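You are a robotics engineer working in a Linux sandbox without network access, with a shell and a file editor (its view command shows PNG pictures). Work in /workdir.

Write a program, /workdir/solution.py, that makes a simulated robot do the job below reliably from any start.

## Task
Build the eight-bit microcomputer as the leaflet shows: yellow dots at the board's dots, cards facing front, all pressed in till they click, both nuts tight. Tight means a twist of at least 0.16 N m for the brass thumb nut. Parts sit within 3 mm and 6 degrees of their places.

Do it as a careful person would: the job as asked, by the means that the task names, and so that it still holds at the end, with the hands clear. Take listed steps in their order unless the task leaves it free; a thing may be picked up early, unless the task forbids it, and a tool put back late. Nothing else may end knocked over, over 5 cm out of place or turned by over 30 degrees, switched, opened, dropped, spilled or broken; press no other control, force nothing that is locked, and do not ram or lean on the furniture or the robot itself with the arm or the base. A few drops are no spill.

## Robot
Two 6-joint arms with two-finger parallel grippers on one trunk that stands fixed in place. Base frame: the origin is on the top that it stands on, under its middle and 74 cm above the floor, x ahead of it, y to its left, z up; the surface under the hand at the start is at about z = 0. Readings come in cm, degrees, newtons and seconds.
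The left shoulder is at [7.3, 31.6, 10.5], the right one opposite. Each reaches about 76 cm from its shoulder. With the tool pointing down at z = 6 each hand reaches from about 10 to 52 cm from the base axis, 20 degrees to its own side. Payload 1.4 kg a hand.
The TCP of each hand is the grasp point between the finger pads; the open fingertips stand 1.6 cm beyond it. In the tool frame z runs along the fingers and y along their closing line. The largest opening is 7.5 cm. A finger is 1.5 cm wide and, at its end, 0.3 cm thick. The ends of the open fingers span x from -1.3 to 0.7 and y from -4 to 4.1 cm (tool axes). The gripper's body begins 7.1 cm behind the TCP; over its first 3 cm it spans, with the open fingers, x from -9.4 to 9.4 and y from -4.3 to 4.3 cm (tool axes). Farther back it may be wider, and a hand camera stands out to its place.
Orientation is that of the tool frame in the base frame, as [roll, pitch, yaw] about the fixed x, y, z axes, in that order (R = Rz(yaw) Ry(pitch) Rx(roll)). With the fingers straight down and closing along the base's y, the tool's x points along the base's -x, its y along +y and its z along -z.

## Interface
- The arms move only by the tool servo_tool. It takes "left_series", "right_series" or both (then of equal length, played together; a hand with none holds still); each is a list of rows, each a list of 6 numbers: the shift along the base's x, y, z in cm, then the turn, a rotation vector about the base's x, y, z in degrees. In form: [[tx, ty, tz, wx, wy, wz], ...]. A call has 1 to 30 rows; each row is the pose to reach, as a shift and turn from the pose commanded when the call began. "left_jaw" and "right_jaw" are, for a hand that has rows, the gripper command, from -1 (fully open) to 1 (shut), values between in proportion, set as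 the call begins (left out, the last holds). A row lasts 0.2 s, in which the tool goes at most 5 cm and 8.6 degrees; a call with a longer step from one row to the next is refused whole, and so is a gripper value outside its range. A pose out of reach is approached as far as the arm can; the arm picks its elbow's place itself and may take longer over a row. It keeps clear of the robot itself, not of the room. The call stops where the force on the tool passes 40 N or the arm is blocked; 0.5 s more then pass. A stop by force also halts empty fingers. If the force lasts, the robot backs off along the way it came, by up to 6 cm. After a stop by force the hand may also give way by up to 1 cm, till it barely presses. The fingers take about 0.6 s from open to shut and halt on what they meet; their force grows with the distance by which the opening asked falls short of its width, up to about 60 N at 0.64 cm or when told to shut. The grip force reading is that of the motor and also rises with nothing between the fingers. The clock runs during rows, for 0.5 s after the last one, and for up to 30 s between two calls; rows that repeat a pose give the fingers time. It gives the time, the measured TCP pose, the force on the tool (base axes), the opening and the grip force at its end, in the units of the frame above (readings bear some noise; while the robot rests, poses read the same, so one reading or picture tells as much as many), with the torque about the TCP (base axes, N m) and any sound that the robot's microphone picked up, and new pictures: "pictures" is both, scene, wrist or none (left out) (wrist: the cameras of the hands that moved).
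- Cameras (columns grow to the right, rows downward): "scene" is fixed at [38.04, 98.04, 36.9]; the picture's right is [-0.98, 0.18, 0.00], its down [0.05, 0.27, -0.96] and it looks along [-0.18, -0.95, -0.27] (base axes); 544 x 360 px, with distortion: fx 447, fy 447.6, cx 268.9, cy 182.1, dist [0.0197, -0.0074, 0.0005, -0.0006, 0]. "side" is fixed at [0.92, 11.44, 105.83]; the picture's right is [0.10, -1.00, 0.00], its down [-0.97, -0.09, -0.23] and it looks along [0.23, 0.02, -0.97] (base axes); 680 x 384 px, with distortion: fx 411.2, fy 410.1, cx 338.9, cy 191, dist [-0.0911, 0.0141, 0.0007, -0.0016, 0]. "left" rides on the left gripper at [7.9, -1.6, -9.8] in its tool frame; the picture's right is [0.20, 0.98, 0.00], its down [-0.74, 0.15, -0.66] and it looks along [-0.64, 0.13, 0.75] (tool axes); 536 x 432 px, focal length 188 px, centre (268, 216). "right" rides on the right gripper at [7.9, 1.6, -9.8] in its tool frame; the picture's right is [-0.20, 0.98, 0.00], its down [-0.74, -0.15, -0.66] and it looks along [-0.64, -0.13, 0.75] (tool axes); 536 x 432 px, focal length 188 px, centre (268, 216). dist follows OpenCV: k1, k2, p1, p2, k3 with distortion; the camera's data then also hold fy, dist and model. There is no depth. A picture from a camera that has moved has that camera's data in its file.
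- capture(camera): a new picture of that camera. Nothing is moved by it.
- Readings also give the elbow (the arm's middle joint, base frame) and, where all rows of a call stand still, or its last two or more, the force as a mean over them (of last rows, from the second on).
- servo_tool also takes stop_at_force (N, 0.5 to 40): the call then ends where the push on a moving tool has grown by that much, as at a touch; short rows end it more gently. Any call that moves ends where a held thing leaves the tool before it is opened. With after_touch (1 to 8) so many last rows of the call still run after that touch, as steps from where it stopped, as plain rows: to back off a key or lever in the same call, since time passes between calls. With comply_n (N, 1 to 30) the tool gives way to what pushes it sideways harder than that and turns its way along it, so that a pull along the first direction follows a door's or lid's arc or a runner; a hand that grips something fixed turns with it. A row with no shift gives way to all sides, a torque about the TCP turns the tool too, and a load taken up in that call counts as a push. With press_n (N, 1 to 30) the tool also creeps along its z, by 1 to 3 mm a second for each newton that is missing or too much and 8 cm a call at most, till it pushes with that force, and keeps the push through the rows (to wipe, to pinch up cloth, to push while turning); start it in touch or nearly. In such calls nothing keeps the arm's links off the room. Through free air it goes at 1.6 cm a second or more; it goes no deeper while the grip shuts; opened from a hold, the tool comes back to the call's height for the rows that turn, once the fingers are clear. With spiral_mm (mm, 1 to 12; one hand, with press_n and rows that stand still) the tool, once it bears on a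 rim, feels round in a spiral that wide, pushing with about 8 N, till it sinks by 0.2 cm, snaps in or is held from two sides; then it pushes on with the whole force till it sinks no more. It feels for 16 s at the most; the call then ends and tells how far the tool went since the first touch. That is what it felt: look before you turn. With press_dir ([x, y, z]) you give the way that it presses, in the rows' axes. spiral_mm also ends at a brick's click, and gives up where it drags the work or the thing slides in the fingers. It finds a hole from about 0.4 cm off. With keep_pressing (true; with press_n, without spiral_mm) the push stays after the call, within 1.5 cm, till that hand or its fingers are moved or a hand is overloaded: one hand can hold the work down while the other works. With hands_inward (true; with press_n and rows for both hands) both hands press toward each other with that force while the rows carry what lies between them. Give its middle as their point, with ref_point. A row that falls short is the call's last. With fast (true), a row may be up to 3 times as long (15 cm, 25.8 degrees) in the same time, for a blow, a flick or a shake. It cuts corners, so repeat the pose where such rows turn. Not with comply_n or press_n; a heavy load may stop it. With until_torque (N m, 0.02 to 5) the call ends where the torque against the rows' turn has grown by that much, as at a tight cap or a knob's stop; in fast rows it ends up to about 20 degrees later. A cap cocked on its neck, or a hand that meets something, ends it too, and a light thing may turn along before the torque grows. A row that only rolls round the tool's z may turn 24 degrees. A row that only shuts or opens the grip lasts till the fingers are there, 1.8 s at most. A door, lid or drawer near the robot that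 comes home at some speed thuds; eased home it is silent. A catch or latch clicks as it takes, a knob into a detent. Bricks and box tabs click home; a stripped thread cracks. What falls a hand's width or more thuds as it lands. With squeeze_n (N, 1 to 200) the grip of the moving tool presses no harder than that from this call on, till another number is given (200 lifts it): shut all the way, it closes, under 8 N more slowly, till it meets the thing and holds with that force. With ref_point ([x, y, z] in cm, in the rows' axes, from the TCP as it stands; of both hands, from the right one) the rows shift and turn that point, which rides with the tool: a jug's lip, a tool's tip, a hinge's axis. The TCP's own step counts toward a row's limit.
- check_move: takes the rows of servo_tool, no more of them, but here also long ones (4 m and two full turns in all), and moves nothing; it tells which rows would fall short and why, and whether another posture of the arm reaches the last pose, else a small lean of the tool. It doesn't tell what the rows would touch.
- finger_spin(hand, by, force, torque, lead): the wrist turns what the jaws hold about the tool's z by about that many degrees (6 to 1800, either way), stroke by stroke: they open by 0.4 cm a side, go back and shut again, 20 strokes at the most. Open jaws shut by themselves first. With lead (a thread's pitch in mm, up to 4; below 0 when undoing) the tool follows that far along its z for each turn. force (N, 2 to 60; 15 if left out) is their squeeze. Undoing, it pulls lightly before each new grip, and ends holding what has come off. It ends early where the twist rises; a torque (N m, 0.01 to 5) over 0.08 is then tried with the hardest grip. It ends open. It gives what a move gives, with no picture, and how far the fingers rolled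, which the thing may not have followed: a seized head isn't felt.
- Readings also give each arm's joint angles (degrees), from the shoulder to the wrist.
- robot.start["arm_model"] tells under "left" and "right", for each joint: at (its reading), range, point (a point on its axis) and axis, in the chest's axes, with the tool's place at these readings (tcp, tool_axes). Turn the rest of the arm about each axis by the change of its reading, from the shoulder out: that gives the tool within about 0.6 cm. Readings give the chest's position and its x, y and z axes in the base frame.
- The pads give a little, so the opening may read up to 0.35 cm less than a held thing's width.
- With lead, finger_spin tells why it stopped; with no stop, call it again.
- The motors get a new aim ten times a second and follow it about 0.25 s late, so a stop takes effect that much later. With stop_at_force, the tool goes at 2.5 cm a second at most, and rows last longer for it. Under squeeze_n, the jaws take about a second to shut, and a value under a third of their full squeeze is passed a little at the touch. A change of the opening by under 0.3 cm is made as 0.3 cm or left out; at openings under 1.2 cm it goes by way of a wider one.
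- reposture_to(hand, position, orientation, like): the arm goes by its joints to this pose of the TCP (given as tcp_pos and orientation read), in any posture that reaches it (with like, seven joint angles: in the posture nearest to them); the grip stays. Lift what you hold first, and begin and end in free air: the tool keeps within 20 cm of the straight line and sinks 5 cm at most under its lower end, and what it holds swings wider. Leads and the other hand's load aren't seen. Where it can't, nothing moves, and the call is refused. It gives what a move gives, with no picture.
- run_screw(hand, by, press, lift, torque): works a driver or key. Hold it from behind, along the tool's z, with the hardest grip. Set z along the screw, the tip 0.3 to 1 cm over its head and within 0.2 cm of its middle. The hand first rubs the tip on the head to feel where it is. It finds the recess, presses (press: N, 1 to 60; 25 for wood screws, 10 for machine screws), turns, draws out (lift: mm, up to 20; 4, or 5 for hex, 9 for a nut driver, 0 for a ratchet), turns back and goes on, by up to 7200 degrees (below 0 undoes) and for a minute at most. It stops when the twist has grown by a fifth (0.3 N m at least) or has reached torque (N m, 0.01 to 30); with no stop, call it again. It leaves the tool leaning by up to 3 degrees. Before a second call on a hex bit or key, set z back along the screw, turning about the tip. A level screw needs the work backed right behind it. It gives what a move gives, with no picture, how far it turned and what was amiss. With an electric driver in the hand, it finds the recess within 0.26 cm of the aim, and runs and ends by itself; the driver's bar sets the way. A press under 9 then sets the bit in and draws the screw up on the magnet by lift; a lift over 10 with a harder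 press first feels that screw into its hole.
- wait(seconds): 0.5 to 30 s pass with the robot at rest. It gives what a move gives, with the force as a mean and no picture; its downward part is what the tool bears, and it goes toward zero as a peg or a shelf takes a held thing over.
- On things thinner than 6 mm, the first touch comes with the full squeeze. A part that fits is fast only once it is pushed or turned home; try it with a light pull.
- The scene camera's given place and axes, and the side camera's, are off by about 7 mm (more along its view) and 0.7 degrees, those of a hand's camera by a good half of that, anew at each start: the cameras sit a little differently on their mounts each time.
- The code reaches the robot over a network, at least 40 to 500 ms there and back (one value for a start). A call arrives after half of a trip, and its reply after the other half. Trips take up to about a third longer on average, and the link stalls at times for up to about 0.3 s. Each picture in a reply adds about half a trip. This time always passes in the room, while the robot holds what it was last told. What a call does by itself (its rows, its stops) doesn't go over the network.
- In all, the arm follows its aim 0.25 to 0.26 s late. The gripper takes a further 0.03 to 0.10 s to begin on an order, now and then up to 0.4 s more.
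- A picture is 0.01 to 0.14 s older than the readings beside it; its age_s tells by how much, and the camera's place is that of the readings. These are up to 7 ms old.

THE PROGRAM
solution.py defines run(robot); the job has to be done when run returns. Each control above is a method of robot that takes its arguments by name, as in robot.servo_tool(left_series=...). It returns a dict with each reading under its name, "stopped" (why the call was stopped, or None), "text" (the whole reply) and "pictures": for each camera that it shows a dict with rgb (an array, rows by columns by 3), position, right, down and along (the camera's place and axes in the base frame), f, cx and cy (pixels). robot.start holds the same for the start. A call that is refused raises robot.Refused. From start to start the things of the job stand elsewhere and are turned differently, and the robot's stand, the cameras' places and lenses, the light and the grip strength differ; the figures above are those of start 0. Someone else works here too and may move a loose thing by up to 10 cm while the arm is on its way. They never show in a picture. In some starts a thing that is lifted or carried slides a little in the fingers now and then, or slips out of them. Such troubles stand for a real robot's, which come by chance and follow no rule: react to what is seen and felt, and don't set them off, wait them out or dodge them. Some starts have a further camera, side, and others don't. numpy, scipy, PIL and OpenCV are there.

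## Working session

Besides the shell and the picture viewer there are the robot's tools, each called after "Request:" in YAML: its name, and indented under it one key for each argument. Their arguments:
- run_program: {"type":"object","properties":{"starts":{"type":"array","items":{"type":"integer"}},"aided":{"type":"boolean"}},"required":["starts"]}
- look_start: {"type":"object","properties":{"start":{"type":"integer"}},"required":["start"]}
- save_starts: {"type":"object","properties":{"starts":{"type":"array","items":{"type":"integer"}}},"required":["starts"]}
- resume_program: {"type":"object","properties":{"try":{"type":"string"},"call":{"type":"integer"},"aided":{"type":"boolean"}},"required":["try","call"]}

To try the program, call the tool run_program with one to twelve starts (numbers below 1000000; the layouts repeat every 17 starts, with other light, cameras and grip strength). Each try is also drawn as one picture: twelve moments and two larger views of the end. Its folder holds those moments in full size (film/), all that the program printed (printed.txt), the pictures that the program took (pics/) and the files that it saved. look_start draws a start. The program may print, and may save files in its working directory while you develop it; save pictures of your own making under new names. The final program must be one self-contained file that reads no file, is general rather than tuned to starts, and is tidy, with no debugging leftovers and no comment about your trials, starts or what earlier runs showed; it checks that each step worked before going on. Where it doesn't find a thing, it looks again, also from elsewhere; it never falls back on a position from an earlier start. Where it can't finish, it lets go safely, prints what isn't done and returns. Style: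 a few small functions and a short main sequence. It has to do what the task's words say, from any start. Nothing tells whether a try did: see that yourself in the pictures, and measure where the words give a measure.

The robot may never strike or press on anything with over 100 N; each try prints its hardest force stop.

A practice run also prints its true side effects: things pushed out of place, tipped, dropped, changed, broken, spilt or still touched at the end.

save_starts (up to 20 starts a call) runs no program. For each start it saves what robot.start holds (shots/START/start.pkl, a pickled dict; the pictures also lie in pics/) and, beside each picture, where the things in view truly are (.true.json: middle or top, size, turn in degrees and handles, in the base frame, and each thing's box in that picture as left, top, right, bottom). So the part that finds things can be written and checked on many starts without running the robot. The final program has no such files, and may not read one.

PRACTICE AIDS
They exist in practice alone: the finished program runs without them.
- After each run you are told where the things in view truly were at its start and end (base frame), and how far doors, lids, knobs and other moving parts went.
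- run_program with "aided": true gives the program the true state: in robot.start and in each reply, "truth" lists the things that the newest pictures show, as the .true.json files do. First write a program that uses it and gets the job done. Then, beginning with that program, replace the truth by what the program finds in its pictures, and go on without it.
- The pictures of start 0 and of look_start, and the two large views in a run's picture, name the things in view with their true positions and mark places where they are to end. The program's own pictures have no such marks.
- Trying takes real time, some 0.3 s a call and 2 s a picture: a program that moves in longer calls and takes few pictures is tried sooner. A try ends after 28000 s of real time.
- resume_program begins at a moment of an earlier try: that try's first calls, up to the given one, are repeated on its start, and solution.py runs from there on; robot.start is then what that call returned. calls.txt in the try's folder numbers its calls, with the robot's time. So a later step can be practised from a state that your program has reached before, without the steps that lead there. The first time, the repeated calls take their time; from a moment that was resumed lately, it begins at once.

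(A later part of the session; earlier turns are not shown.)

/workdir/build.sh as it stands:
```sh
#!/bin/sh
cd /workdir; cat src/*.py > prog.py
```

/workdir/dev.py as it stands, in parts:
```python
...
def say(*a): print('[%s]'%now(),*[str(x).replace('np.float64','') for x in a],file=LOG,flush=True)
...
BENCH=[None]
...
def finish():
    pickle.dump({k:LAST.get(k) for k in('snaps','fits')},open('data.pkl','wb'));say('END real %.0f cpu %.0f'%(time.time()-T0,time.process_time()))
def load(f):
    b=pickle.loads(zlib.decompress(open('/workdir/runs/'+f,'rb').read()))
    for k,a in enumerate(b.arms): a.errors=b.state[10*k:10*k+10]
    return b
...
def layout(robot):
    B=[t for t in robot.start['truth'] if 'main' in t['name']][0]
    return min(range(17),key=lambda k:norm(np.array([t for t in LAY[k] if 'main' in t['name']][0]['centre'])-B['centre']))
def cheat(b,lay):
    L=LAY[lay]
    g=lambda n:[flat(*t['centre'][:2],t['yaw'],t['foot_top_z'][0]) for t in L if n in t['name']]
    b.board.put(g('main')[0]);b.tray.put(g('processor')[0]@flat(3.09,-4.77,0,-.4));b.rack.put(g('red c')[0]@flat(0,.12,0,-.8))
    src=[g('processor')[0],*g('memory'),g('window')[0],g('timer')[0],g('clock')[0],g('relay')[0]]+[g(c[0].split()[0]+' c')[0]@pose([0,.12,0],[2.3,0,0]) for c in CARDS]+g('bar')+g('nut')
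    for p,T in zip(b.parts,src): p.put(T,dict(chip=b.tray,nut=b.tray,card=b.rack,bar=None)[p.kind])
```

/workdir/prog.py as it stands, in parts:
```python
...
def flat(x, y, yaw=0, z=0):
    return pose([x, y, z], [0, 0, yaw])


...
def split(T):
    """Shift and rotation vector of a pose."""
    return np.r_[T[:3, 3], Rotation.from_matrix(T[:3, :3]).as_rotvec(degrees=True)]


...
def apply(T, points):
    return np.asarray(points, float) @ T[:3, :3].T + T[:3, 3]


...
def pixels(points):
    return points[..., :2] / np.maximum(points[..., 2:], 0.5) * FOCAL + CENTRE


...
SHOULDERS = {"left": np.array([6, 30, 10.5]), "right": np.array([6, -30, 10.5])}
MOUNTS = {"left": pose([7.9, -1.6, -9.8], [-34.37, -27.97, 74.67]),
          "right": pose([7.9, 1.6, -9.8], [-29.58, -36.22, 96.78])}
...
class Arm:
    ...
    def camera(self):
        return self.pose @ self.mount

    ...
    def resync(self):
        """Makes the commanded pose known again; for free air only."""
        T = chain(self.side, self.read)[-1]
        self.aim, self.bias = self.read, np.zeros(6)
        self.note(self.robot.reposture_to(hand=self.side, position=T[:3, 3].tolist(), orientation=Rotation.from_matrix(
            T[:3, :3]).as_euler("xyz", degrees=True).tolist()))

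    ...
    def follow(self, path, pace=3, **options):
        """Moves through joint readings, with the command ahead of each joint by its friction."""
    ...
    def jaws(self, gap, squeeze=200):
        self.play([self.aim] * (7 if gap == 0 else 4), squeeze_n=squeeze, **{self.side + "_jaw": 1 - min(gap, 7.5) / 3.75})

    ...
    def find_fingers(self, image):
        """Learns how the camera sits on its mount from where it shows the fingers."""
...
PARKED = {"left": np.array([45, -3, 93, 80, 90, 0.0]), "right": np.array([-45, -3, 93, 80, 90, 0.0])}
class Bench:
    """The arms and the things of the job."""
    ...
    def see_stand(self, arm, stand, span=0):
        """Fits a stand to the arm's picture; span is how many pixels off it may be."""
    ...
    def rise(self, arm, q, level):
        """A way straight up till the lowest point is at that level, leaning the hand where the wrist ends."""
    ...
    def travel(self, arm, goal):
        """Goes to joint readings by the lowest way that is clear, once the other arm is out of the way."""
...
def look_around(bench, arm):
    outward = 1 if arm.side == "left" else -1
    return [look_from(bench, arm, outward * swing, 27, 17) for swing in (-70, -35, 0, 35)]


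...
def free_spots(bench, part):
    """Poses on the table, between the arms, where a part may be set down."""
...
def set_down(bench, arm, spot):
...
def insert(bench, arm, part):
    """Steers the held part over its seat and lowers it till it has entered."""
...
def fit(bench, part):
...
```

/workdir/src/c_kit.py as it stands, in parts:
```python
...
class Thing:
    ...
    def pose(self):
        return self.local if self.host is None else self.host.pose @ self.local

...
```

```bash
cd /workdir && cat src/e_bench.py src/f_survey.py src/g_skills.py
```

```text
# ---------------------------------------------------------------- the bench: where things are, and ways between them

HAND = np.vstack([grid(np.linspace(-9.4, 9.4, 9), np.linspace(-4.3, 4.3, 5), [-7.1, -10]),
                  grid([-9.4, -4.4, 1], [-6, 6], [-11, -15]), grid([10.5], [-3, 3], [-9, -12])])
PARKED = {"left": np.array([45, -3, 93, 80, 90, 0.0]), "right": np.array([-45, -3, 93, 80, 90, 0.0])}


class Bench:
    """The arms and the things of the job."""

    def __init__(self, robot):
        # A Kalman filter's state: ten errors of each arm, then x, y and yaw of each stand.
        self.state = np.zeros(29)
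        self.spread = np.diag(np.array(([2.5] * 6 + [1, 1, 3, 3]) * 2 + [30] * 9) ** 2.0)
        self.arms = [Arm(robot, side, self.state[10 * k:10 * k + 10]) for k, side in enumerate(SHOULDERS)]
        self.board, self.tray = make_board(), make_tray()
        self.rack = Thing("rack", [box(0, 0, 11.2, 21.2, 0, 1.6, WOOD)], WOOD)
        self.stands, self.parts = [self.board, self.tray, self.rack], make_parts()
        self.robot_body = Thing("robot", [box(0, 0, 9, 9, 0, 100)] + [box(6, y, 9, 9, 0, 16) for y in (30, -30)]
                                + [box(6, y, 8, 22, 0, 1) for y in (26, -26)], BLACK, 50)
        self.robot_body.put(pose())

    def learn(self, arm, stand, seen):
        """Refines an arm's errors from a stand, which lies flat on the table, as its camera saw it."""
        a, s = 10 * (arm.side == "right") + np.arange(10), 20 + 3 * self.stands.index(stand) + np.arange(3)

        def miss(state):
            tool = chain(arm.side, arm.read + arm.skew(arm.read, state[a]))[-1]
            return split(inv(tool) @ flat(*state[s]) @ inv(arm.mount @ seen))

        T = arm.camera @ seen
        self.spread[s, s] += [0.003, 0.003, 0.02]
        for _ in range(2):
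            J = np.zeros((6, 29))
            for k in np.r_[a, s]:
                J[:, k] = (miss(self.state + 0.01 * np.eye(29)[k]) - miss(self.state)) / 0.01
            total = J @ self.spread @ J.T + np.diag([0.2, 0.2, 0.2, 0.6, 0.6, 0.6]) ** 2
            error = miss(self.state)
            if error @ inv(total) @ error < 40 and self.spread[s[0], s[0]] < 100:
                break
            self.state[s], self.spread[s], self.spread[:, s] = [*T[:2, 3], yaw_of(T)], 0, 0
            self.spread[s, s] = 99
        else:
            return
        gain = self.spread @ J.T @ inv(total)
        self.state -= gain @ error
        self.spread -= gain @ J @ self.spread

    def known(self):
        return [thing for thing in self.stands + self.parts if thing.local is not None]

    def scene(self, thing):
        """The model of a thing with the parts on it, among the other things."""
        own, others = list(thing.solids), []
        for other in self.known():
            if other.host is thing:
                own += moved(other.solids, other.local)
            elif other is not thing and norm(other.pose[:3, 3] - thing.pose[:3, 3]) < 22:
                others += moved(other.solids, inv(thing.pose) @ other.pose)
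        return Model(own, thing.step, others)

    def see_stand(self, arm, stand, span=0):
        """Fits a stand to the arm's picture; span is how many pixels off it may be."""
        model, T = self.scene(stand), inv(arm.camera) @ stand.pose
        hidden = arm.hidden(moved(arm.held.solids, arm.held.local) if arm.held else [])
        if span:
            T = aligned(arm.image, hidden, model, T, span)
        slack = np.array([0.4, 0.4, 0.3, 0.7, 0.7, 1]) * (4 if span else 1)
        T, quality = track(arm.image, hidden, model, T, slack, WIDE, inv(stand.pose) @ pose(arm.pose[:3, 3]))
        if quality > 0.25:
            if span:
                self.learn(arm, stand, T)
            stand.put(arm.camera @ T)
        return quality > 0.25

    def see_part(self, arm, part, slack, reaches=NARROW, pivot=np.eye(4)):
        T, quality = track(arm.image, arm.hidden(), self.scene(part), inv(arm.camera) @ part.pose, slack, reaches, pivot)
        if quality > 0.15:
            part.put(arm.camera @ T, part.host)
        return quality > 0.15

    def clearance(self, arm, q, gap, skip=None):
        """How far the hand, and what it holds, would stay from everything else at these joint readings."""
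        tool = arm.tool_at(q)
        tips = [low + (high - low) * k for low, high, _ in fingers(gap) for k in (-0.5, 0, 0.35, 0.7, 1)]
        load = [apply(arm.held.local, arm.held.model.points[::5])] if arm.held else []
        points = apply(tool, np.vstack([HAND] + tips + load))
        things = [thing for thing in self.known() + [self.robot_body] if thing not in (arm.held, skip)]
        before_leaflet = (52 + 0.5 * points[:, 2] - points[:, 0])[points[:, 2] > 3]
        return min(points[:, 2].min(), points[:len(HAND), 2].min() - 3, before_leaflet.min(), *(t.distance(points).min() for t in things))

    def rise(self, arm, q, level):
        """A way straight up till the lowest point is at that level, leaning the hand where the wrist ends."""
        tool = arm.tool_at(q)
        foot = (tool @ arm.held.local)[:3, 3] if arm.held else apply(tool, FINGERTIP)
        axis, path, lean = apply(flat(0, 0, q[0]), [0, 1, 0]), [q], 0
        for height in np.linspace(0, level - foot[2], int(max(level - foot[2], 0) / 1.5) + 2)[1:] * (level > foot[2]):
            for lean in sorted(np.arange(-60, 61, 2), key=lambda a: abs(a - lean)):
                q = arm.solve(up(height) @ pose(foot, axis * lean) @ pose(-foot) @ tool)
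                if room(q) > 1.5:
                    path.append(q)
                    break
        return path

    def travel(self, arm, goal):
        """Goes to joint readings by the lowest way that is clear, once the other arm is out of the way."""
        for other in self.arms:
            if other is not arm and np.abs(other.read - PARKED[other.side]).max() > 8 and goal is not PARKED[arm.side]:
                self.travel(other, PARKED[other.side])
        ways = []
        enough = min(1.5, *(self.clearance(arm, q, arm.gap) - 0.3 for q in (arm.read, goal)))
        for level in (0, 4, 6.5, 9.5, 12, 15, 19):
            out, home = self.rise(arm, arm.read, level), self.rise(arm, goal, level)[::-1]
            path = out[1:] + arm.between(out[-1], home[0], 2) + home[1:]
            ways.append((min(self.clearance(arm, q, arm.gap) for q in path), path))
            if ways[-1][0] >= enough:
                break
        clear, path = max(ways, key=lambda way: way[0])
        if clear < min(enough, 0.3):
            raise Setback("no clear way for the %s arm" % arm.side)
        arm.follow(path)


# ---------------------------------------------------------------- finding things

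def look_from(bench, arm, swing, radius, height):
    """Takes a picture from above the table; the result is the arm as it stood then."""
    T = flat(*SHOULDERS[arm.side][:2], swing) @ pose([radius, 0, height], [0, 170, 0])
    bench.travel(arm, arm.solve(T))
    arm.snap()
    return copy(arm)


def look_around(bench, arm):
    outward = 1 if arm.side == "left" else -1
    return [look_from(bench, arm, outward * swing, 27, 17) for swing in (-70, -35, 0, 35)]


# ---------------------------------------------------------------- picking and placing

TILTS = [tilt for tilt in range(-45, 46, 5) if tilt]
HAND_OVER = 25


def tilt_cost(tilt):
    return abs(tilt) * (0.5 + abs(tilt) / 40)


def fits(bench, arm, part, T, grasp):
    """Whether the open hand is clear of everything else with the part at T."""
    return bench.clearance(arm, arm.solve(up(0.3) @ T @ grasp), part.width + 1.2, part) > 0.1


def free_spots(bench, part):
    """Poses on the table, between the arms, where a part may be set down."""
    others = [thing for thing in bench.known() + [bench.robot_body] if thing is not part]
    spots = []
    for x, y, yaw in grid(np.arange(14, 45, 3), np.arange(-15, 28, 3), range(0, 1 if part.kind == "nut" else 360, 30)):
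        T = flat(x, y, yaw)
        outline = apply(T, part.model.points[::9] * [1, 1, 0] + [0, 0, 0.5])
        if min(thing.distance(outline).min() for thing in others) > 2.5:
            spots.append(T)
    return np.array(spots).reshape(-1, 4, 4)


def plan(bench, part):
    """The arm and grasp for a part, and where it goes: None for its seat, or a spot to take it anew."""
    spins = np.array([flat(0, 0, turn) for turn in part.turns])
    seats = bench.board.pose @ part.seat @ spins
    holds = [(arm, hold(part.height, yaw, tilt), tilt_cost(tilt)) for arm in bench.arms for yaw in part.yaws for tilt in TILTS]

    def ease(arm, grasp, places, lift):
        strains = arm.strain(places @ grasp, lift)
        return next((strains[k] for k in np.argsort(strains)[:4]
                     if strains[k] < np.inf and fits(bench, arm, part, places[k], grasp)), np.inf)

    takes = [cost + ease(arm, grasp, part.pose[None], 2.5) for arm, grasp, cost in holds]
    gives = [ease(arm, grasp, seats, part.depth + 1.5) for arm, grasp, _ in holds]
    options = [(take + give, arm, grasp, None) for (arm, grasp, _), take, give in zip(holds, takes, gives)]
    if min(option[0] for option in options) > HAND_OVER and part.kind != "card":
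        spots = free_spots(bench, part)
        at = [np.min([arm.strain(spots @ spin @ grasp, 2.5) for spin in spins[::2]], 0) for arm, grasp, _ in holds]
        onward = np.min([cost + give + there for (_, _, cost), give, there in zip(holds, gives, at)], 0)
        onward += 0.1 * norm(spots[:, :2, 3] - part.pose[:2, 3], axis=1)
        for (arm, grasp, _), take, there in zip(holds, takes, at):
            options += [(HAND_OVER + take + (there + onward)[k], arm, grasp, spots[k]) for k in np.argsort(there + onward)[:3]]
    for cost, arm, grasp, spot in sorted((o for o in options if o[0] < np.inf), key=lambda option: option[0]):
        if spot is None or fits(bench, arm, part, spot, grasp):
            return arm, grasp, spot
    raise Setback("no arm can bring the %s to its place" % part.name)


def easiest(bench, arm, part, T, lift):
    """Of the ways in which the held part may lie at T, the one that suits the arm best."""
    spins = np.array([flat(0, 0, turn) for turn in part.turns])
    tools = T @ spins @ inv(part.local)
    cramped = [bench.clearance(arm, arm.solve(up(lift) @ tool), arm.gap) < 0.3 for tool in tools]
    return spins[np.argmin(arm.strain(tools, lift) + 0.05 * np.abs(joints_for(arm.side, tools)[:, 5]) + 99 * np.array(cramped))]


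def look_at(bench, arm, part, span=0):
    """Takes a picture and fits a part that is at rest, after the stand that it is on."""
    arm.snap()
    if part.host and not bench.see_stand(arm, part.host, span):
        raise Setback("the %s is not where it was" % part.host.name)
    slack = (0.2, 0.1, 0.03, 1, 0.2, 0.5) if part.kind == "card" else (1, 1, 0.03 if part.host else 0.2, 0.3, 0.3, 4)
    if part.kind == "nut":
        slack = slack[:5] + (0.01,)
    if not bench.see_part(arm, part, slack, WIDE if span and not part.host else NARROW) and part.kind != "card":
        raise Setback("the %s is not where it was" % part.name)


def look_at_board(bench, arm, span=0):
    """Takes a picture and fits the board and the held part, which can only slide and turn between the pads."""
    arm.snap()
    if not bench.see_stand(arm, bench.board, span):
        raise Setback("the board is not where it was")
    if arm.held:
        bench.see_part(arm, arm.held, (0.2, 0.003, 0.03, 0.03, 1, 0.03), NARROW, inv(arm.held.local) @ pose(FINGERTIP))


def hover(bench, arm, T, height):
    foot = (T @ arm.held.local)[2, 3] if arm.held else apply(T, FINGERTIP)[2]
    bench.travel(arm, bench.rise(arm, arm.solve(T), foot + height)[-1])


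def pick(bench, arm, part, grasp):
    hover(bench, arm, part.pose @ grasp, 4)
    arm.jaws(part.width + 1.8)
    look_at(bench, arm, part, 24)
    arm.go(up(1.6) @ part.pose @ grasp)
    look_at(bench, arm, part)
    for _ in range(3):
        arm.settle(part.pose @ grasp, FINGERTIP, 0.07)
        look_at(bench, arm, part)
        off = split(inv(part.pose @ grasp @ pose(FINGERTIP)) @ arm.pose @ pose(FINGERTIP))
        if norm(off[:3]) < 0.15:
            break
    arm.push(0)
    arm.jaws(0, 30 if part.kind == "chip" else 60)
    if abs(arm.gap - part.width) > 0.3:
        raise Setback("the fingers missed the %s" % part.name)
    off *= [1, 0, 1, 0, 1, 0]
    part.put(arm.pose @ inv(grasp @ pose(FINGERTIP) @ pose(off[:3], off[3:]) @ pose(-FINGERTIP)), arm)
    arm.held = part
    arm.go(up(1.5) @ arm.pose, 1)


def let_go(arm, host):
    part = arm.held
    arm.push(0)
    arm.jaws(part.width + 1.2)
    part.put(part.pose, host)
    arm.held = None
    arm.go(up(part.top - part.height + 0.8) @ arm.pose, 1)


def set_down(bench, arm, spot):
    part = arm.held
    T = spot @ easiest(bench, arm, part, spot, 2.5) @ inv(part.local)
    hover(bench, arm, T, 2.5)
    arm.settle(up(0.5) @ T, part.local[:3, 3], 0.2)
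    arm.lower(1)
    let_go(arm, None)
    part.put(flat(*part.pose[:2, 3], yaw_of(part.pose)))


def fetch(bench, part):
    """Gets a part into a hand that can fit it, by way of the table if need be."""
    for _ in range(3):
        arm, grasp, spot = plan(bench, part)
        pick(bench, arm, part, grasp)
        if spot is None:
            return
        set_down(bench, arm, spot)
    raise Setback("the %s can't be handed over" % part.name)


# ---------------------------------------------------------------- fitting

def insert(bench, arm, part):
    """Steers the held part over its seat and lowers it till it has entered."""
    seat = part.seat @ easiest(bench, arm, part, bench.board.pose @ part.seat, part.depth + 1.5)

    def tool(height, aside=(0, 0)):
        return bench.board.pose @ pose([*aside, part.depth + height]) @ seat @ inv(part.local)

    def miss():
        return (inv(bench.board.pose) @ part.pose)[:3, 3] - seat[:3, 3] - [0, 0, part.depth]

    hover(bench, arm, tool(0), 2.5)
    look_at_board(bench, arm, 24)
    for aside in ((0, 0), (0, 0), (0, 0.17), (0, -0.17), (0.17, 0), (-0.17, 0)):
        arm.go(tool(1, aside), 1)
        look_at_board(bench, arm)
        for _ in range(4):
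            arm.settle(tool(0.3, aside), part.local[:3, 3], 0.05)
            look_at_board(bench, arm)
            if norm(miss()[:2] - aside) < 0.09:
                break
        arm.lower(miss()[2] + part.entry + 0.35)
        look_at_board(bench, arm)
        if miss()[2] < -0.5 * part.entry and norm(miss()[:2]) < 0.3:
            return seat
        arm.push(0)
        arm.go(up(0.8 - min(miss()[2], 0)) @ arm.pose, 1)
    raise Setback("the %s does not enter" % part.name)


def press_home(arm, point):
    """Presses harder and harder till it clicks."""
    clicks = arm.clicks
    for force in (4, 10, 16, 22, 28):
        arm.push(force, point)
        if arm.clicks > clicks:
            break
    arm.push(0)
    return arm.clicks > clicks


def press_chip(bench, arm, part):
    """Presses on the chip's middle with the lower corners of the fingertips."""
    corner = min(([x, 0, FINGERTIP[2]] for x in (-0.56, 0.71)), key=lambda point: apply(arm.pose, point)[2])
    arm.jaws(min(1.2, part.width / 2))
    for _ in range(3):
        look_at_board(bench, arm)
        above = apply(bench.board.pose @ part.seat, [0, 0, part.top + 0.45])
        T = pose(above - apply(arm.pose, corner)) @ arm.pose
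        if norm(T[:3, 3] - arm.pose[:3, 3]) < 0.15:
            break
        arm.settle(T, corner, 0.08)
    arm.lower(0.7)
    clicked = press_home(arm, corner)
    arm.go(up(1.5) @ arm.pose, 1)
    if not clicked:
        raise Setback("the %s did not click" % part.name)


def strokes(bench, part):
    """The arm, and the tool poses in the board's frame, for the longest clockwise stroke on a nut."""
    options = []
    for arm in bench.arms:
        for tilt in range(-35, 36, 5):
            tools = np.array([part.seat @ hold(0.5, -yaw, tilt) for yaw in range(0, 720, 6)])
            free = room(joints_for(arm.side, bench.board.pose @ up(0.5) @ tools) - arm.errors[:6]) > 5
            for run in np.split(np.arange(len(free)), np.flatnonzero(~free)):
                if len(run) > 6:
                    options.append((min(len(run), 38) * 0.9 ** (abs(tilt) / 5), arm, tools[run[1:38]]))
    for _, arm, tools in sorted(options, key=lambda option: -option[0]):
        if all(bench.clearance(arm, arm.solve(bench.board.pose @ T), 3.6, part) > 0 for T in tools[::3]):
            return arm, tools
    raise Setback("no arm can turn the %s" % part.name)


def tighten(bench, part):
    """Runs a nut down stroke by stroke, till the wrist feels well over the twist that is asked."""
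    arm, tools = strokes(bench, part)
    hover(bench, arm, bench.board.pose @ tools[0], 2)
    arm.jaws(3.6)
    look_at_board(bench, arm, 24)
    for _ in range(4000 // (6 * len(tools)) + 3):
        arm.settle(bench.board.pose @ tools[0], FINGERTIP, 0.1)
        look_at_board(bench, arm)
        path = [arm.solve(bench.board.pose @ T) for T in tools]
        arm.follow(path[:1])
        arm.jaws(0, 50)
        if abs(arm.gap - part.width) > 0.3:
            raise Setback("the %s is not on its stud" % part.name)
        arm.follow(path[1:], until_torque=0.25)
        reached = np.argmin(norm(np.array(path) - arm.read, axis=1))
        while reached < len(path) - 1 and arm.twist < TIGHT:
            reached += 1
            arm.follow([path[reached]])
        tight = arm.twist >= TIGHT
        arm.push(0)
        arm.jaws(3.6)
        if tight:
            return arm.go(up(1.8) @ arm.pose, 1)
        arm.follow(path[reached::-1])
    raise Setback("the %s does not get tight" % part.name)


def fit(bench, part):
    if part.host not in bench.arms:
        fetch(bench, part)
    arm = part.host
    seat = insert(bench, arm, part)
    if part.kind == "card" and not press_home(arm, part.local[:3, 3]):
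        raise Setback("the %s did not click" % part.name)
    let_go(arm, bench.board)
    part.local = seat
    if part.kind == "chip":
        press_chip(bench, arm, part)
    if part.kind == "nut":
        tighten(bench, part)
    part.done = True
```

```bash
cd /workdir && cat dev.py data.py solution.py mont.py plantest.py
```

```text
import sys,pickle,time,os,traceback,zlib
sys.path.insert(0,'/workdir')
import prog
from prog import *
np.set_printoptions(precision=2,suppress=True,linewidth=200)
LOG=open('log.txt','w');ROBOT=[None];N=[0];LAST={};T0=time.time()
def now(): return getattr(ROBOT[0],'_n',1)-1+N[0]
def say(*a): print('[%s]'%now(),*[str(x).replace('np.float64','') for x in a],file=LOG,flush=True)
def wrap(cls,name):
    def deco(f):
        old=getattr(cls,name)
        setattr(cls,name,lambda *a,**k:f(old,*a,**k));return f
    return deco
@wrap(Arm,'note')
def _(old,s,o):
    old(s,o);ROBOT[0]=s.robot;s.F=np.array(o[s.side+'_ft_force']);s.M=np.array(o[s.side+'_wrist_torque']);s.t=o['time'];s.ff=o[s.side+'_finger_force']
    extra=[l for l in o['text'].split('\n') if not any(l.startswith(x) for x in('time','left_','right_','chest','left joints','right joints','truth','stops so','stopped'))]
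    if (extra or o['stopped']) and o is not s.robot.start: say('  !!',o['stopped'],extra)
Arm.__getstate__=lambda s:{k:v for k,v in s.__dict__.items() if k not in('robot','image')}
Arm.__copy__=lambda s:(lambda c:(c.__dict__.update(s.__dict__),c)[1])(Arm.__new__(Arm))
@wrap(Arm,'snap')
def _(old,s):
    o=s.robot.capture(camera=s.side);s.image=o['pictures'][s.side]['rgb'].astype(np.float32);s.n=now();s.truth=o.get('truth')
    LAST.setdefault('snaps',[]).append(dict(n=s.n,side=s.side,read=s.read,gap=s.gap,mount=s.mount,errors=s.errors.copy(),truth=s.truth,held=s.held and (s.held.name,s.held.local)))
def draw(image,hidden,model,T,z=2,crop=(0,0,536,262)):
    im=cv2.resize(np.ascontiguousarray(image.astype(np.uint8)[...,::-1]),None,fx=z,fy=z,interpolation=cv2.INTER_CUBIC)
    pts,out,step=model.edges(T,hidden)
    if len(pts):
        uv,n,w=nearest_edges(image,T,pts,out,step,1);r=((uv-pixels(apply(T,pts)))*n).sum(1);w=w/(1+(r/.45)**2)**2
        for p,k in zip((pixels(apply(T,pts))+.5)*z-.5,w): cv2.circle(im,tuple(int(round(a*16)) for a in p),10,(255,255,0) if k>.3 else (0,0,255),-1,cv2.LINE_AA,4)
    return im[crop[1]*z:crop[3]*z,crop[0]*z:crop[2]*z][::-1,::-1]
@wrap(prog,'track')
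def _(old,image,hidden,model,start,*a):
    T,q=old(image,hidden,model,start,*a);LAST['track']=(image,hidden,model,T);LAST['q']=q;return T,q
def dump(tag,z=2,crop=(0,0,536,262)):
    cv2.imwrite('%04d_%s.jpg'%(now(),tag.replace(' ','_')),draw(*LAST['track'],z=z,crop=crop),[1,88])
def keep(arm,thing): LAST.setdefault('fits',[]).append(dict(n=arm.n,side=arm.side,name=thing.name,T=LAST['track'][3],q=LAST['q'],on={p.name:p.local for p in BENCH[0].parts if p.host is thing},host=getattr(thing.host,'name',None) or getattr(thing.host,'side',None)))
BENCH=[None]
@wrap(Bench,'see_stand')
def _(old,s,arm,stand,*a,**k):
    BENCH[0]=s;P=stand.pose;r=old(s,arm,stand,*a,**k);say('   see',stand.name,a,'q %.2f'%LAST['q'],split(inv(P)@stand.pose));dump(stand.name);keep(arm,stand);return r
@wrap(Bench,'see_part')
def _(old,s,arm,part,*a,**k):
    BENCH[0]=s;P=part.pose;r=old(s,arm,part,*a,**k);ex=''
    if arm.held is part:
        ex='rel %s'%split(inv(s.board.pose@part.seat)@part.pose)
        if arm.truth:
            B=[t for t in arm.truth if 'main' in t['name']];C=[t for t in arm.truth if norm(np.array(t['centre'][:2])-part.pose[:2,3])<2.5 and 'main' not in t['name'] and part.name.split()[-1] in t['name']]
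            if B and C: S=flat(*B[0]['centre'][:2],B[0]['yaw'])@part.seat;ex+=' true %s tilt %s'%(apply(inv(S),[*C[0]['centre'][:2],C[0]['foot_top_z'][0]]),C[0]['tilt'])
    say('   see',part.name,'q %.2f'%LAST['q'],split(inv(P)@part.pose),ex);dump(part.name,3,(130,40,410,240));keep(arm,part);return r
@wrap(Arm,'settle')
def _(old,s,T,point,*a,**k):
    n=now();r=old(s,T,point,*a,**k);say('   settle',now()-n,apply(s.pose,point)-apply(T,point),split(inv(T)@s.pose)[3:],'bias',s.bias);return r
@wrap(Arm,'push')
def _(old,s,F,*a):
    P=s.pose;r=old(s,F,*a)
    if F: say('   push',F,s.F,apply(s.pose,FINGERTIP)-apply(P,FINGERTIP))
@wrap(Arm,'jaws')
def _(old,s,gap,*a):
    old(s,gap,*a)
    if gap==0: say('   grip',s.gap,s.ff)
@wrap(Arm,'follow')
def _(old,s,path,*a,**k):
    old(s,path,*a,**k)
    if k or (len(path)==1 and s.gap<2.5 and not s.held): say('   turn',s.twist,s.aim-s.read,s.gap)
@wrap(prog,'plan')
def _(old,b,part):
    t=time.time();r=old(b,part);g=r[1];say(' plan',part.name,r[0].side,'tilt %.0f'%np.degrees(np.arccos(-g[2,2])),r[0].solve(part.pose@g),None if r[2] is None else split(r[2]),'%.1fs'%(time.time()-t));return r
@wrap(prog,'strokes')
def _(old,b,part):
    r=old(b,part);say(' strokes',r[0].side,len(r[1])*6,'tilt %.0f'%np.degrees(np.arccos(-r[1][0][2,2])));return r
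for name in('insert','press_chip','tighten','set_down','pick'):
    wrap(prog,name)(lambda old,*a,name=name:(say(' '+name),old(*a))[1])
@wrap(prog,'fit')
def _(old,b,part):
    save(b);say('FIT',part.name,'real %.0f cpu %.0f'%(time.time()-T0,time.process_time()))
    try: return old(b,part)
    except Setback as e: say('SETBACK',e);raise
def save(b,name='state'): open('%s_%d.pkl'%(name,now()),'wb').write(zlib.compress(pickle.dumps(b)))
def finish():
    pickle.dump({k:LAST.get(k) for k in('snaps','fits')},open('data.pkl','wb'));say('END real %.0f cpu %.0f'%(time.time()-T0,time.process_time()))
def load(f):
    b=pickle.loads(zlib.decompress(open('/workdir/runs/'+f,'rb').read()))
    for k,a in enumerate(b.arms): a.errors=b.state[10*k:10*k+10]
    return b
def resume(robot,f):
    b=load(f);N[0]=int(f[:-4].split('_')[-1])
    for a in b.arms: a.robot=robot;a.note(robot.start)
    return b
LAY=pickle.load(open('/workdir/layouts.pkl','rb'))
def layout(robot):
    B=[t for t in robot.start['truth'] if 'main' in t['name']][0]
    return min(range(17),key=lambda k:norm(np.array([t for t in LAY[k] if 'main' in t['name']][0]['centre'])-B['centre']))
def cheat(b,lay):
    L=LAY[lay]
    g=lambda n:[flat(*t['centre'][:2],t['yaw'],t['foot_top_z'][0]) for t in L if n in t['name']]
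    b.board.put(g('main')[0]);b.tray.put(g('processor')[0]@flat(3.09,-4.77,0,-.4));b.rack.put(g('red c')[0]@flat(0,.12,0,-.8))
    src=[g('processor')[0],*g('memory'),g('window')[0],g('timer')[0],g('clock')[0],g('relay')[0]]+[g(c[0].split()[0]+' c')[0]@pose([0,.12,0],[2.3,0,0]) for c in CARDS]+g('bar')+g('nut')
    for p,T in zip(b.parts,src): p.put(T,dict(chip=b.tray,nut=b.tray,card=b.rack,bar=None)[p.kind])
import pickle,glob,os,numpy as np,cv2
from prog import *
np.set_printoptions(precision=2,suppress=True,linewidth=200)
def image(f): return cv2.imread(f)[...,::-1].astype(np.float32)
def snaps(d):
    D=pickle.load(open(d+'/data.pkl','rb'));S=D['snaps'] or []
    F=sorted((f for f in glob.glob(d+'/pics/*.png') if '/000_' not in f),key=lambda f:int(f.split('/')[-1].split('_')[0]))[-len(S):]
    for s,f in zip(S,F): s['file']=f
    return D,S
def arm_of(run,s):
    a=Arm.__new__(Arm);a.side,a.read,a.gap,a.mount,a.errors,a.held=s['side'],s['read'],s['gap'],s['mount'],s['errors'].copy(),None;a.n=s['n'];a.truth=s['truth']
    a.image=image(s['file']);return a
PARTS={p.name:p for p in make_parts()}
def fits(pattern,name):
    for d in sorted(glob.glob('/workdir/runs/'+pattern)):
        if not os.path.exists(d+'/data.pkl'): continue
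        D,S=snaps(d);run=d.split('/')[-1];S={s['n']:s for s in S}
        last={}
        for s in S.values(): last[s['side']]=s['mount']
        for f in D['fits'] or []:
            if name in f['name'] and f['n'] in S:
                s=dict(S[f['n']],mount=last[f['side']]);a=arm_of(run,s)
                hidden=a.hidden(moved(PARTS[s['held'][0]].solids,s['held'][1]) if s['held'] and f['name']!=s['held'][0] else [])
                yield dict(f,run=run,arm=a,image=a.image,hidden=hidden,held=s['held'])
def ortho(image,T,z,x0,x1,y0,y1,res):
    X,Y=np.meshgrid(np.arange(x0,x1,1/res),np.arange(y1,y0,-1/res));P=apply(T,np.stack([X,Y,0*X+z],-1));uv=pixels(P).astype(np.float32)
    return cv2.remap(image,uv,None,cv2.INTER_CUBIC),uv,P
import sys; sys.path.insert(0,'/workdir')
from dev import *
def run(robot):
  try:
    b=Bench(robot);BENCH[0]=b
    for a in b.arms: a.resync();a.follow(b.rise(a,a.read,15.5))
    V={a:look_around(b,a) for a in b.arms[::-1]}
    for a in b.arms:
        q=a.find_fingers(np.mean([v.image for v in V[a]],0));say('mount',a.side,'%.2f'%q,split(a.mount@inv(MOUNTS[a.side])));dump('fingers'+a.side)
    cheat(b,layout(robot))
    for T in [b.rack.pose@flat(0,y) for y in(-5,5)]+[b.tray.pose@flat(0,y) for y in(-7,7)]:
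        a=min(b.arms,key=lambda a:norm(T[:2,3]-SHOULDERS[a.side][:2]));d=T[:2,3]-SHOULDERS[a.side][:2]
        look_from(b,a,np.degrees(np.arctan2(d[1],d[0])),np.clip(norm(d),20,38),13)
  except Exception: say(traceback.format_exc());print('crash')
  finally: finish()
import sys,cv2,numpy as np
# usage: mont.py out cols scale [rot] files...
out,cols,sc=sys.argv[1],int(sys.argv[2]),float(sys.argv[3])
fs=sys.argv[4:]
rot=False
if fs[0]=='rot': rot=True; fs=fs[1:]
crop=None
if fs[0].startswith('crop='): crop=[int(a) for a in fs[0][5:].split(',')]; fs=fs[1:]
ims=[]
for f in fs:
    im=cv2.imread(f)
    if crop: im=im[crop[1]:crop[3],crop[0]:crop[2]]
    if rot: im=im[::-1,::-1]
    im=cv2.resize(im,None,fx=sc,fy=sc,interpolation=cv2.INTER_CUBIC if sc>=1 else cv2.INTER_AREA)
    cv2.putText(im,f.split('/')[-1][:-4],(3,14),0,0.45,(0,255,255),1)
    ims.append(im)
H=max(i.shape[0] for i in ims);W=max(i.shape[1] for i in ims)
ims=[cv2.copyMakeBorder(i,0,H-i.shape[0],0,W-i.shape[1],cv2.BORDER_CONSTANT) for i in ims]
while len(ims)%cols: ims.append(np.zeros_like(ims[0]))
cv2.imwrite(out,np.vstack([np.hstack(ims[i:i+cols]) for i in range(0,len(ims),cols)]))
import os;os.chdir('/tmp')
from dev import *
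class R:
    start={s+k:v for s,y in(('left',30),('right',-30)) for k,v in(('_tcp_pos',[35,y,12]),('_orientation',[180,0,180]),('_finger_gap',7.5),('_wrist_torque',[0,0,0]),('_ft_force',[0,0,0]),('_finger_force',0))}|dict(text='',time=0,stopped=None)
for lay in map(int,sys.argv[1:]):
    b=Bench(R());cheat(b,lay);out=[];t0=time.time()
    for p in b.parts:
        s=''
        try:
            for _ in range(3):
                a,g,spot=prog.plan(b,p);s+='%s%.0f'%(a.side[0],np.degrees(np.arccos(-g[2,2])))
                if spot is None: break
                p.put(spot);s+='>'
        except Setback: s+='FAIL'
        p.put(b.board.pose@p.seat,b.board)
        if p.kind=='nut':
            try: a,t=prog.strokes(b,p);s+='(%s%.0f:%d)'%(a.side[0],np.degrees(np.arccos(-t[0][2,2])),6*len(t))
            except Setback: s+='(FAIL)'
        out.append(s)
    print(lay,' '.join(out[:7]),'|',' '.join(out[7:12]),'|',' '.join(out[12:]),'%.0fs'%(time.time()-t0),flush=True)
```

```bash
cd /workdir && ls runs/ | tail -30 && ls runs/023_start17/ runs/023_start17/pics 2>/dev/null | head -60; python3 -c "
import pickle
L=pickle.load(open('layouts.pkl','rb'))
for t in L[0]: print(t)
"
```

```text
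005_start0
006_start0
007_start1
008_start1
009_start1
010_start4
011_start4
012_start4
013_start4
014_start4
015_start4
016_start4
017_start4
018_start4
019_start4
020_start4
021_start1
021_start14
021_start4
022_start4
023_start17
023_start19
023_start20
023_start22
023_start23
023_start24
023_start25
023_start26
023_start29
023_start30
runs/023_start17/:
0024_fingersleft.jpg
0024_fingersright.jpg
calls.txt
data.pkl
film
film.png
log.txt
pics
printed.txt
solution.py

runs/023_start17/pics:
000_left.json
000_left.png
000_right.json
000_right.png
000_scene.json
000_scene.png
000_side.json
000_side.png
010_right.json
010_right.png
013_right.json
013_right.png
015_right.json
015_right.png
018_right.json
018_right.png
023_left.json
023_left.png
026_left.json
026_left.png
028_left.json
028_left.png
031_left.json
031_left.png
033_left.json
033_left.png
036_left.json
036_left.png
041_right.json
041_right.png
044_right.json
044_right.png
{'name': 'green main board', 'centre': [38.1, 14.7, 4.9], 'size': [25.6, 19.2, 9.8], 'yaw': -89.0, 'tilt': 0, 'foot_top_z': [0.0, 9.8], 'box': [0, 166, 100, 313]}
{'name': 'hold-down bar', 'centre': [38.1, 32.6, 0.5], 'size': [1.8, 18.6, 1.0], 'yaw': -96.0, 'tilt': 0, 'foot_top_z': [0.0, 1.0], 'box': [93, 184, 129, 269]}
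{'name': 'white processor chip', 'centre': [29.2, -10.0, 0.8], 'size': [5.2, 1.6, 0.8], 'yaw': -89.0, 'tilt': 0, 'foot_top_z': [0.4, 1.2]}
{'name': 'black memory chip', 'centre': [19.8, -17.1, 0.8], 'size': [3.7, 1.6, 0.8], 'yaw': -89.0, 'tilt': 0, 'foot_top_z': [0.4, 1.2]}
{'name': 'black memory chip', 'centre': [24.4, -9.8, 0.8], 'size': [3.7, 1.6, 0.8], 'yaw': -89.0, 'tilt': 0, 'foot_top_z': [0.4, 1.2]}
{'name': 'grey window chip', 'centre': [14.8, -10.0, 0.8], 'size': [3.7, 1.6, 0.8], 'yaw': -89.0, 'tilt': 0, 'foot_top_z': [0.4, 1.2]}
{'name': 'purple timer chip', 'centre': [24.6, -17.0, 0.8], 'size': [3.2, 1.6, 0.8], 'yaw': -89.0, 'tilt': 0, 'foot_top_z': [0.4, 1.2]}
{'name': 'silver clock module', 'centre': [29.4, -17.4, 0.9], 'size': [2.0, 1.3, 0.9], 'yaw': -89.0, 'tilt': 0, 'foot_top_z': [0.4, 1.3]}
{'name': 'blue relay', 'centre': [15.0, -17.2, 1.3], 'size': [2.0, 1.5, 1.9], 'yaw': -89.0, 'tilt': 0, 'foot_top_z': [0.4, 2.3]}
{'name': 'red circuit card', 'centre': [30.4, 45.1, 3.9], 'size': [9.2, 0.8, 6.2], 'yaw': -75.0, 'tilt': 2, 'foot_top_z': [0.8, 7.0], 'box': [145, 215, 228, 246]}
{'name': 'yellow circuit card', 'centre': [22.3, 42.9, 3.9], 'size': [9.2, 0.8, 6.2], 'yaw': -75.0, 'tilt': 2, 'foot_top_z': [0.8, 7.0], 'box': [102, 158, 216, 190]}
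{'name': 'blue circuit card', 'centre': [38.5, 47.3, 3.9], 'size': [9.2, 0.8, 6.2], 'yaw': -75.0, 'tilt': 2, 'foot_top_z': [0.8, 7.0], 'box': [207, 252, 236, 283]}
{'name': 'white circuit card', 'centre': [34.5, 46.2, 3.9], 'size': [9.2, 0.8, 6.2], 'yaw': -75.0, 'tilt': 2, 'foot_top_z': [0.8, 7.0], 'box': [211, 235, 232, 265]}
{'name': 'black circuit card', 'centre': [26.4, 44.0, 3.9], 'size': [9.2, 0.8, 6.2], 'yaw': -75.0, 'tilt': 2, 'foot_top_z': [0.8, 7.0], 'box': [126, 190, 213, 223]}
{'name': 'brass thumb nut', 'centre': [34.2, -16.5, 1.1], 'size': [2.4, 2.4, 1.3], 'yaw': -89.0, 'tilt': 0, 'foot_top_z': [0.4, 1.7]}
{'name': 'brass thumb nut', 'centre': [34.0, -9.3, 1.1], 'size': [2.4, 2.4, 1.3], 'yaw': -89.0, 'tilt': 0, 'foot_top_z': [0.4, 1.7]}
```

View /workdir/start0/pics/000_side.png

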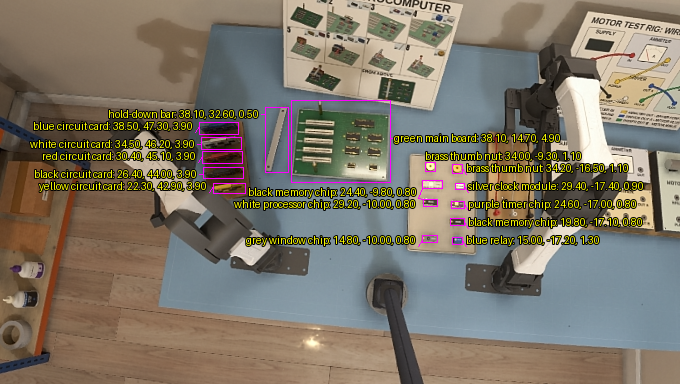

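```bash
cd /workdir && python3 mont.py v/m.png 4 0.8 rot crop=0,0,536,262 $(ls runs/023_start19/pics/0*.png | grep -v 000_) && python3 - <<'E'
import pickle,numpy as np
L=pickle.load(open('layouts.pkl','rb'))
from prog import *
for k in range(17):
    g=lambda n:[t for t in L[k] if n in t['name']]
    f=lambda t:'(%5.1f %5.1f %4.0f)'%(*t['centre'][:2],t['yaw'])
    P=g('processor')[0];T=flat(*P['centre'][:2],P['yaw'])
    print(k,'board',f(g('main')[0]),'bar',f(g('bar')[0]),'red',f(g('red c')[0]),'cpu',f(P), [round(t['yaw']-P['yaw']) for t in L[k][2:9]],[round(t['yaw']-g('red c')[0]['yaw']) for t in L[k] if 'card' in t['name']])
E
```

```text
0 board ( 38.1  14.7  -89) bar ( 38.1  32.6  -96) red ( 30.4  45.1  -75) cpu ( 29.2 -10.0  -89) [0, 0, 0, 0, 0, 0, 0] [0, 0, 0, 0, 0]
1 board ( 28.7   2.4  -93) bar ( 49.0  20.5   -5) red ( 27.6  37.0 -102) cpu ( 42.6 -18.8  -90) [0, 0, 0, 0, 0, 0, 0] [0, 0, 0, 0, 0]
2 board ( 34.6  16.1  -90) bar ( 16.8  19.6 -174) red ( 32.6  40.0  -86) cpu ( 33.1  -9.3  -93) [0, 0, 0, 0, 0, 0, 0] [0, 0, 0, 0, 0]
3 board ( 35.2   3.7  -10) bar ( 28.9  24.8  -94) red ( 27.0  36.4  -82) cpu ( 40.5 -17.7  -95) [0, 0, 0, 0, 0, 0, 0] [0, 0, 0, 0, 0]
4 board ( 29.9  17.7  -83) bar ( 46.4  16.1  -11) red ( 41.2  44.2  -82) cpu ( 36.3  -8.7  -88) [0, 0, 0, 0, 0, 0, 0] [0, 0, 0, 0, 0]
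5 board ( 23.0  14.2  -88) bar ( 29.8  30.4  -88) red ( 28.0  43.1 -108) cpu ( 34.0  -7.5  -90) [0, 0, 0, 0, 0, 0, 0] [0, 0, 0, 0, 0]
6 board ( 25.3  15.7  180) bar ( 28.9  53.0  -81) red ( 35.3  39.0 -110) cpu ( 32.7  -6.7  -77) [0, 0, 0, 0, 0, 0, 0] [0, 0, 0, 0, 0]
7 board ( 31.0  21.5   14) bar ( 38.1  38.9  -76) red ( 19.8  54.3  -78) cpu ( 29.0  -0.2  -89) [0, 0, 0, 0, 0, 0, 0] [0, 0, 0, 0, 0]
8 board ( 29.2  12.5  -90) bar ( 47.0  33.0    0) red ( 30.9  38.3  -61) cpu ( 37.8 -14.9  -90) [0, 0, 0, 0, 0, 0, 0] [0, 0, 0, 0, 0]
9 board ( 32.3  -4.1  -89) bar ( 13.2   6.5  -19) red ( 33.1  23.9  -74) cpu ( 37.5 -28.9  -83) [0, 0, 0, 0, 0, 0, 0] [0, 0, 0, 0, 0]
10 board ( 34.4  15.1  -87) bar ( 33.2  32.3  -89) red ( 19.9  44.7  -75) cpu ( 35.4  -9.3  -86) [0, 0, 0, 0, 0, 0, 0] [0, 0, 0, 0, 0]
11 board ( 34.0  25.0 -153) bar ( 24.6  45.0  -95) red ( 31.2  56.6  -76) cpu ( 31.2   2.4  -88) [0, 0, 0, 0, 0, 0, 0] [0, 0, 0, 0, 0]
12 board ( 37.3  -5.2  -79) bar ( 15.6  21.1 -177) red ( 41.9  25.0  -75) cpu ( 33.8 -30.8  -93) [0, 0, 0, 0, 0, 0, 0] [0, 0, 0, 0, 0]
13 board ( 36.4  -6.9  -88) bar ( 14.3  10.1  -73) red ( 41.1  26.3  -73) cpu ( 36.4 -30.1  -92) [0, 0, 0, 0, 0, 0, 0] [0, 0, 0, 0, 0]
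14 board ( 34.0   1.2  101) bar (  8.8  12.2  -19) red ( 28.7  27.8 -117) cpu ( 36.2 -23.5  -93) [0, 0, 0, 0, 0, 0, 0] [0, 0, 0, 0, 0]
15 board ( 29.6  12.9  -19) bar ( 31.0  34.0 -100) red ( 28.4  46.6  -76) cpu ( 26.7 -10.1  -96) [0, 0, 0, 0, 0, 0, 0] [0, 0, 0, 0, 0]
16 board ( 23.1  -5.9   -8) bar ( 32.0  14.0   92) red ( 35.0  26.1  -94) cpu ( 30.8 -25.7  -83) [0, 0, 0, 0, 0, 0, 0] [0, 0, 0, 0, 0]
```

View /workdir/v/m.png

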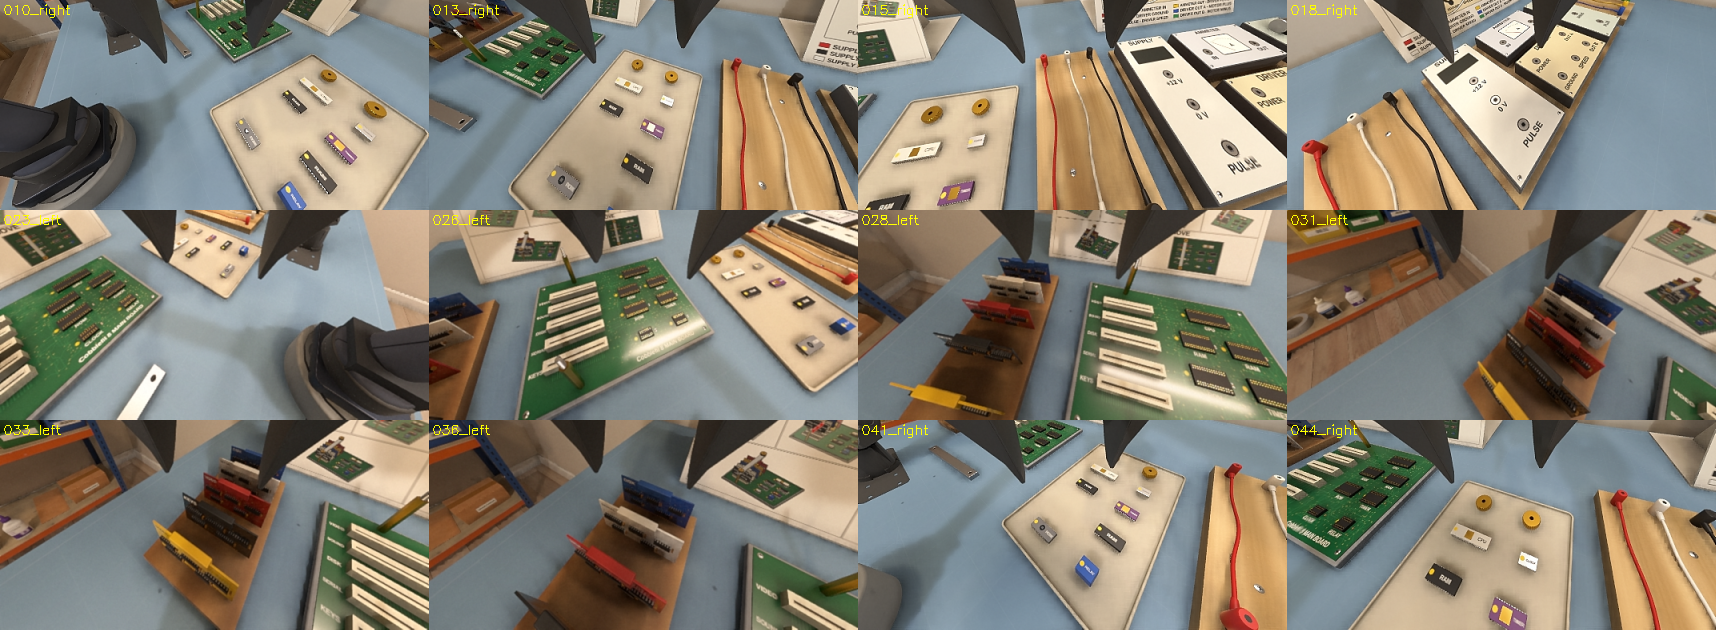

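```bash
cd /workdir && ./build.sh && cat > solution.py <<'E'
import sys; sys.path.insert(0,'/workdir')
from dev import *
def retreat(b):
    for arm in b.arms:
        if arm.pose[2,3]>13 and not arm.held: continue
        if arm.held and abs(arm.gap-arm.held.width)>0.3:
            say('LOST',arm.held.name,arm.gap);arm.held.host=arm.held.local=None;arm.held=None
        if not arm.held and arm.gap<6: arm.jaws(arm.gap+1.2)
        arm.follow(b.rise(arm,arm.read,arm.pose[2,3]+2),1.5);arm.resync()
def run(robot):
  try:
    b=Bench(robot);BENCH[0]=b
    for a in b.arms: a.resync();a.follow(b.rise(a,a.read,15.5))
    V={a:look_around(b,a) for a in b.arms[::-1]}
    for a in b.arms:
        q=a.find_fingers(np.mean([v.image for v in V[a]],0));say('mount',a.side,'%.2f'%q,split(a.mount@inv(MOUNTS[a.side])))
        for v in V[a]: v.mount=a.mount
    cheat(b,layout(robot))
    for s in b.stands:
        for a in b.arms:
            v=min(V[a],key=lambda v:norm(pixels(apply(inv(v.camera),s.pose[:3,3]))-[268,130])+1e3*(apply(inv(v.camera),s.pose[:3,3])[2]<3))
            if norm((pixels(apply(inv(v.camera),s.pose[:3,3]))-[268,130])/[2,1])<100 and norm(v.camera[:2,3]-s.pose[:2,3])<32: b.see_stand(v,s,40)
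    for p in b.parts:
        try: prog.fit(b,p)
        except Setback as e:
            print(p.name,e)
            try:
                retreat(b)
                for a in b.arms:
                    if a.held: prog.set_down(b,a,min(free_spots(b,a.held),key=lambda T:norm(T[:2,3]-SHOULDERS[a.side][:2]-[25,0])))
            except Setback as e: say('SETBACK2',e);print('gave up',e);break
    for a in b.arms: b.travel(a,PARKED[a.side])
  except Exception: say(traceback.format_exc());print('crash')
  finally: finish()
E
```

```text
(no output)
```

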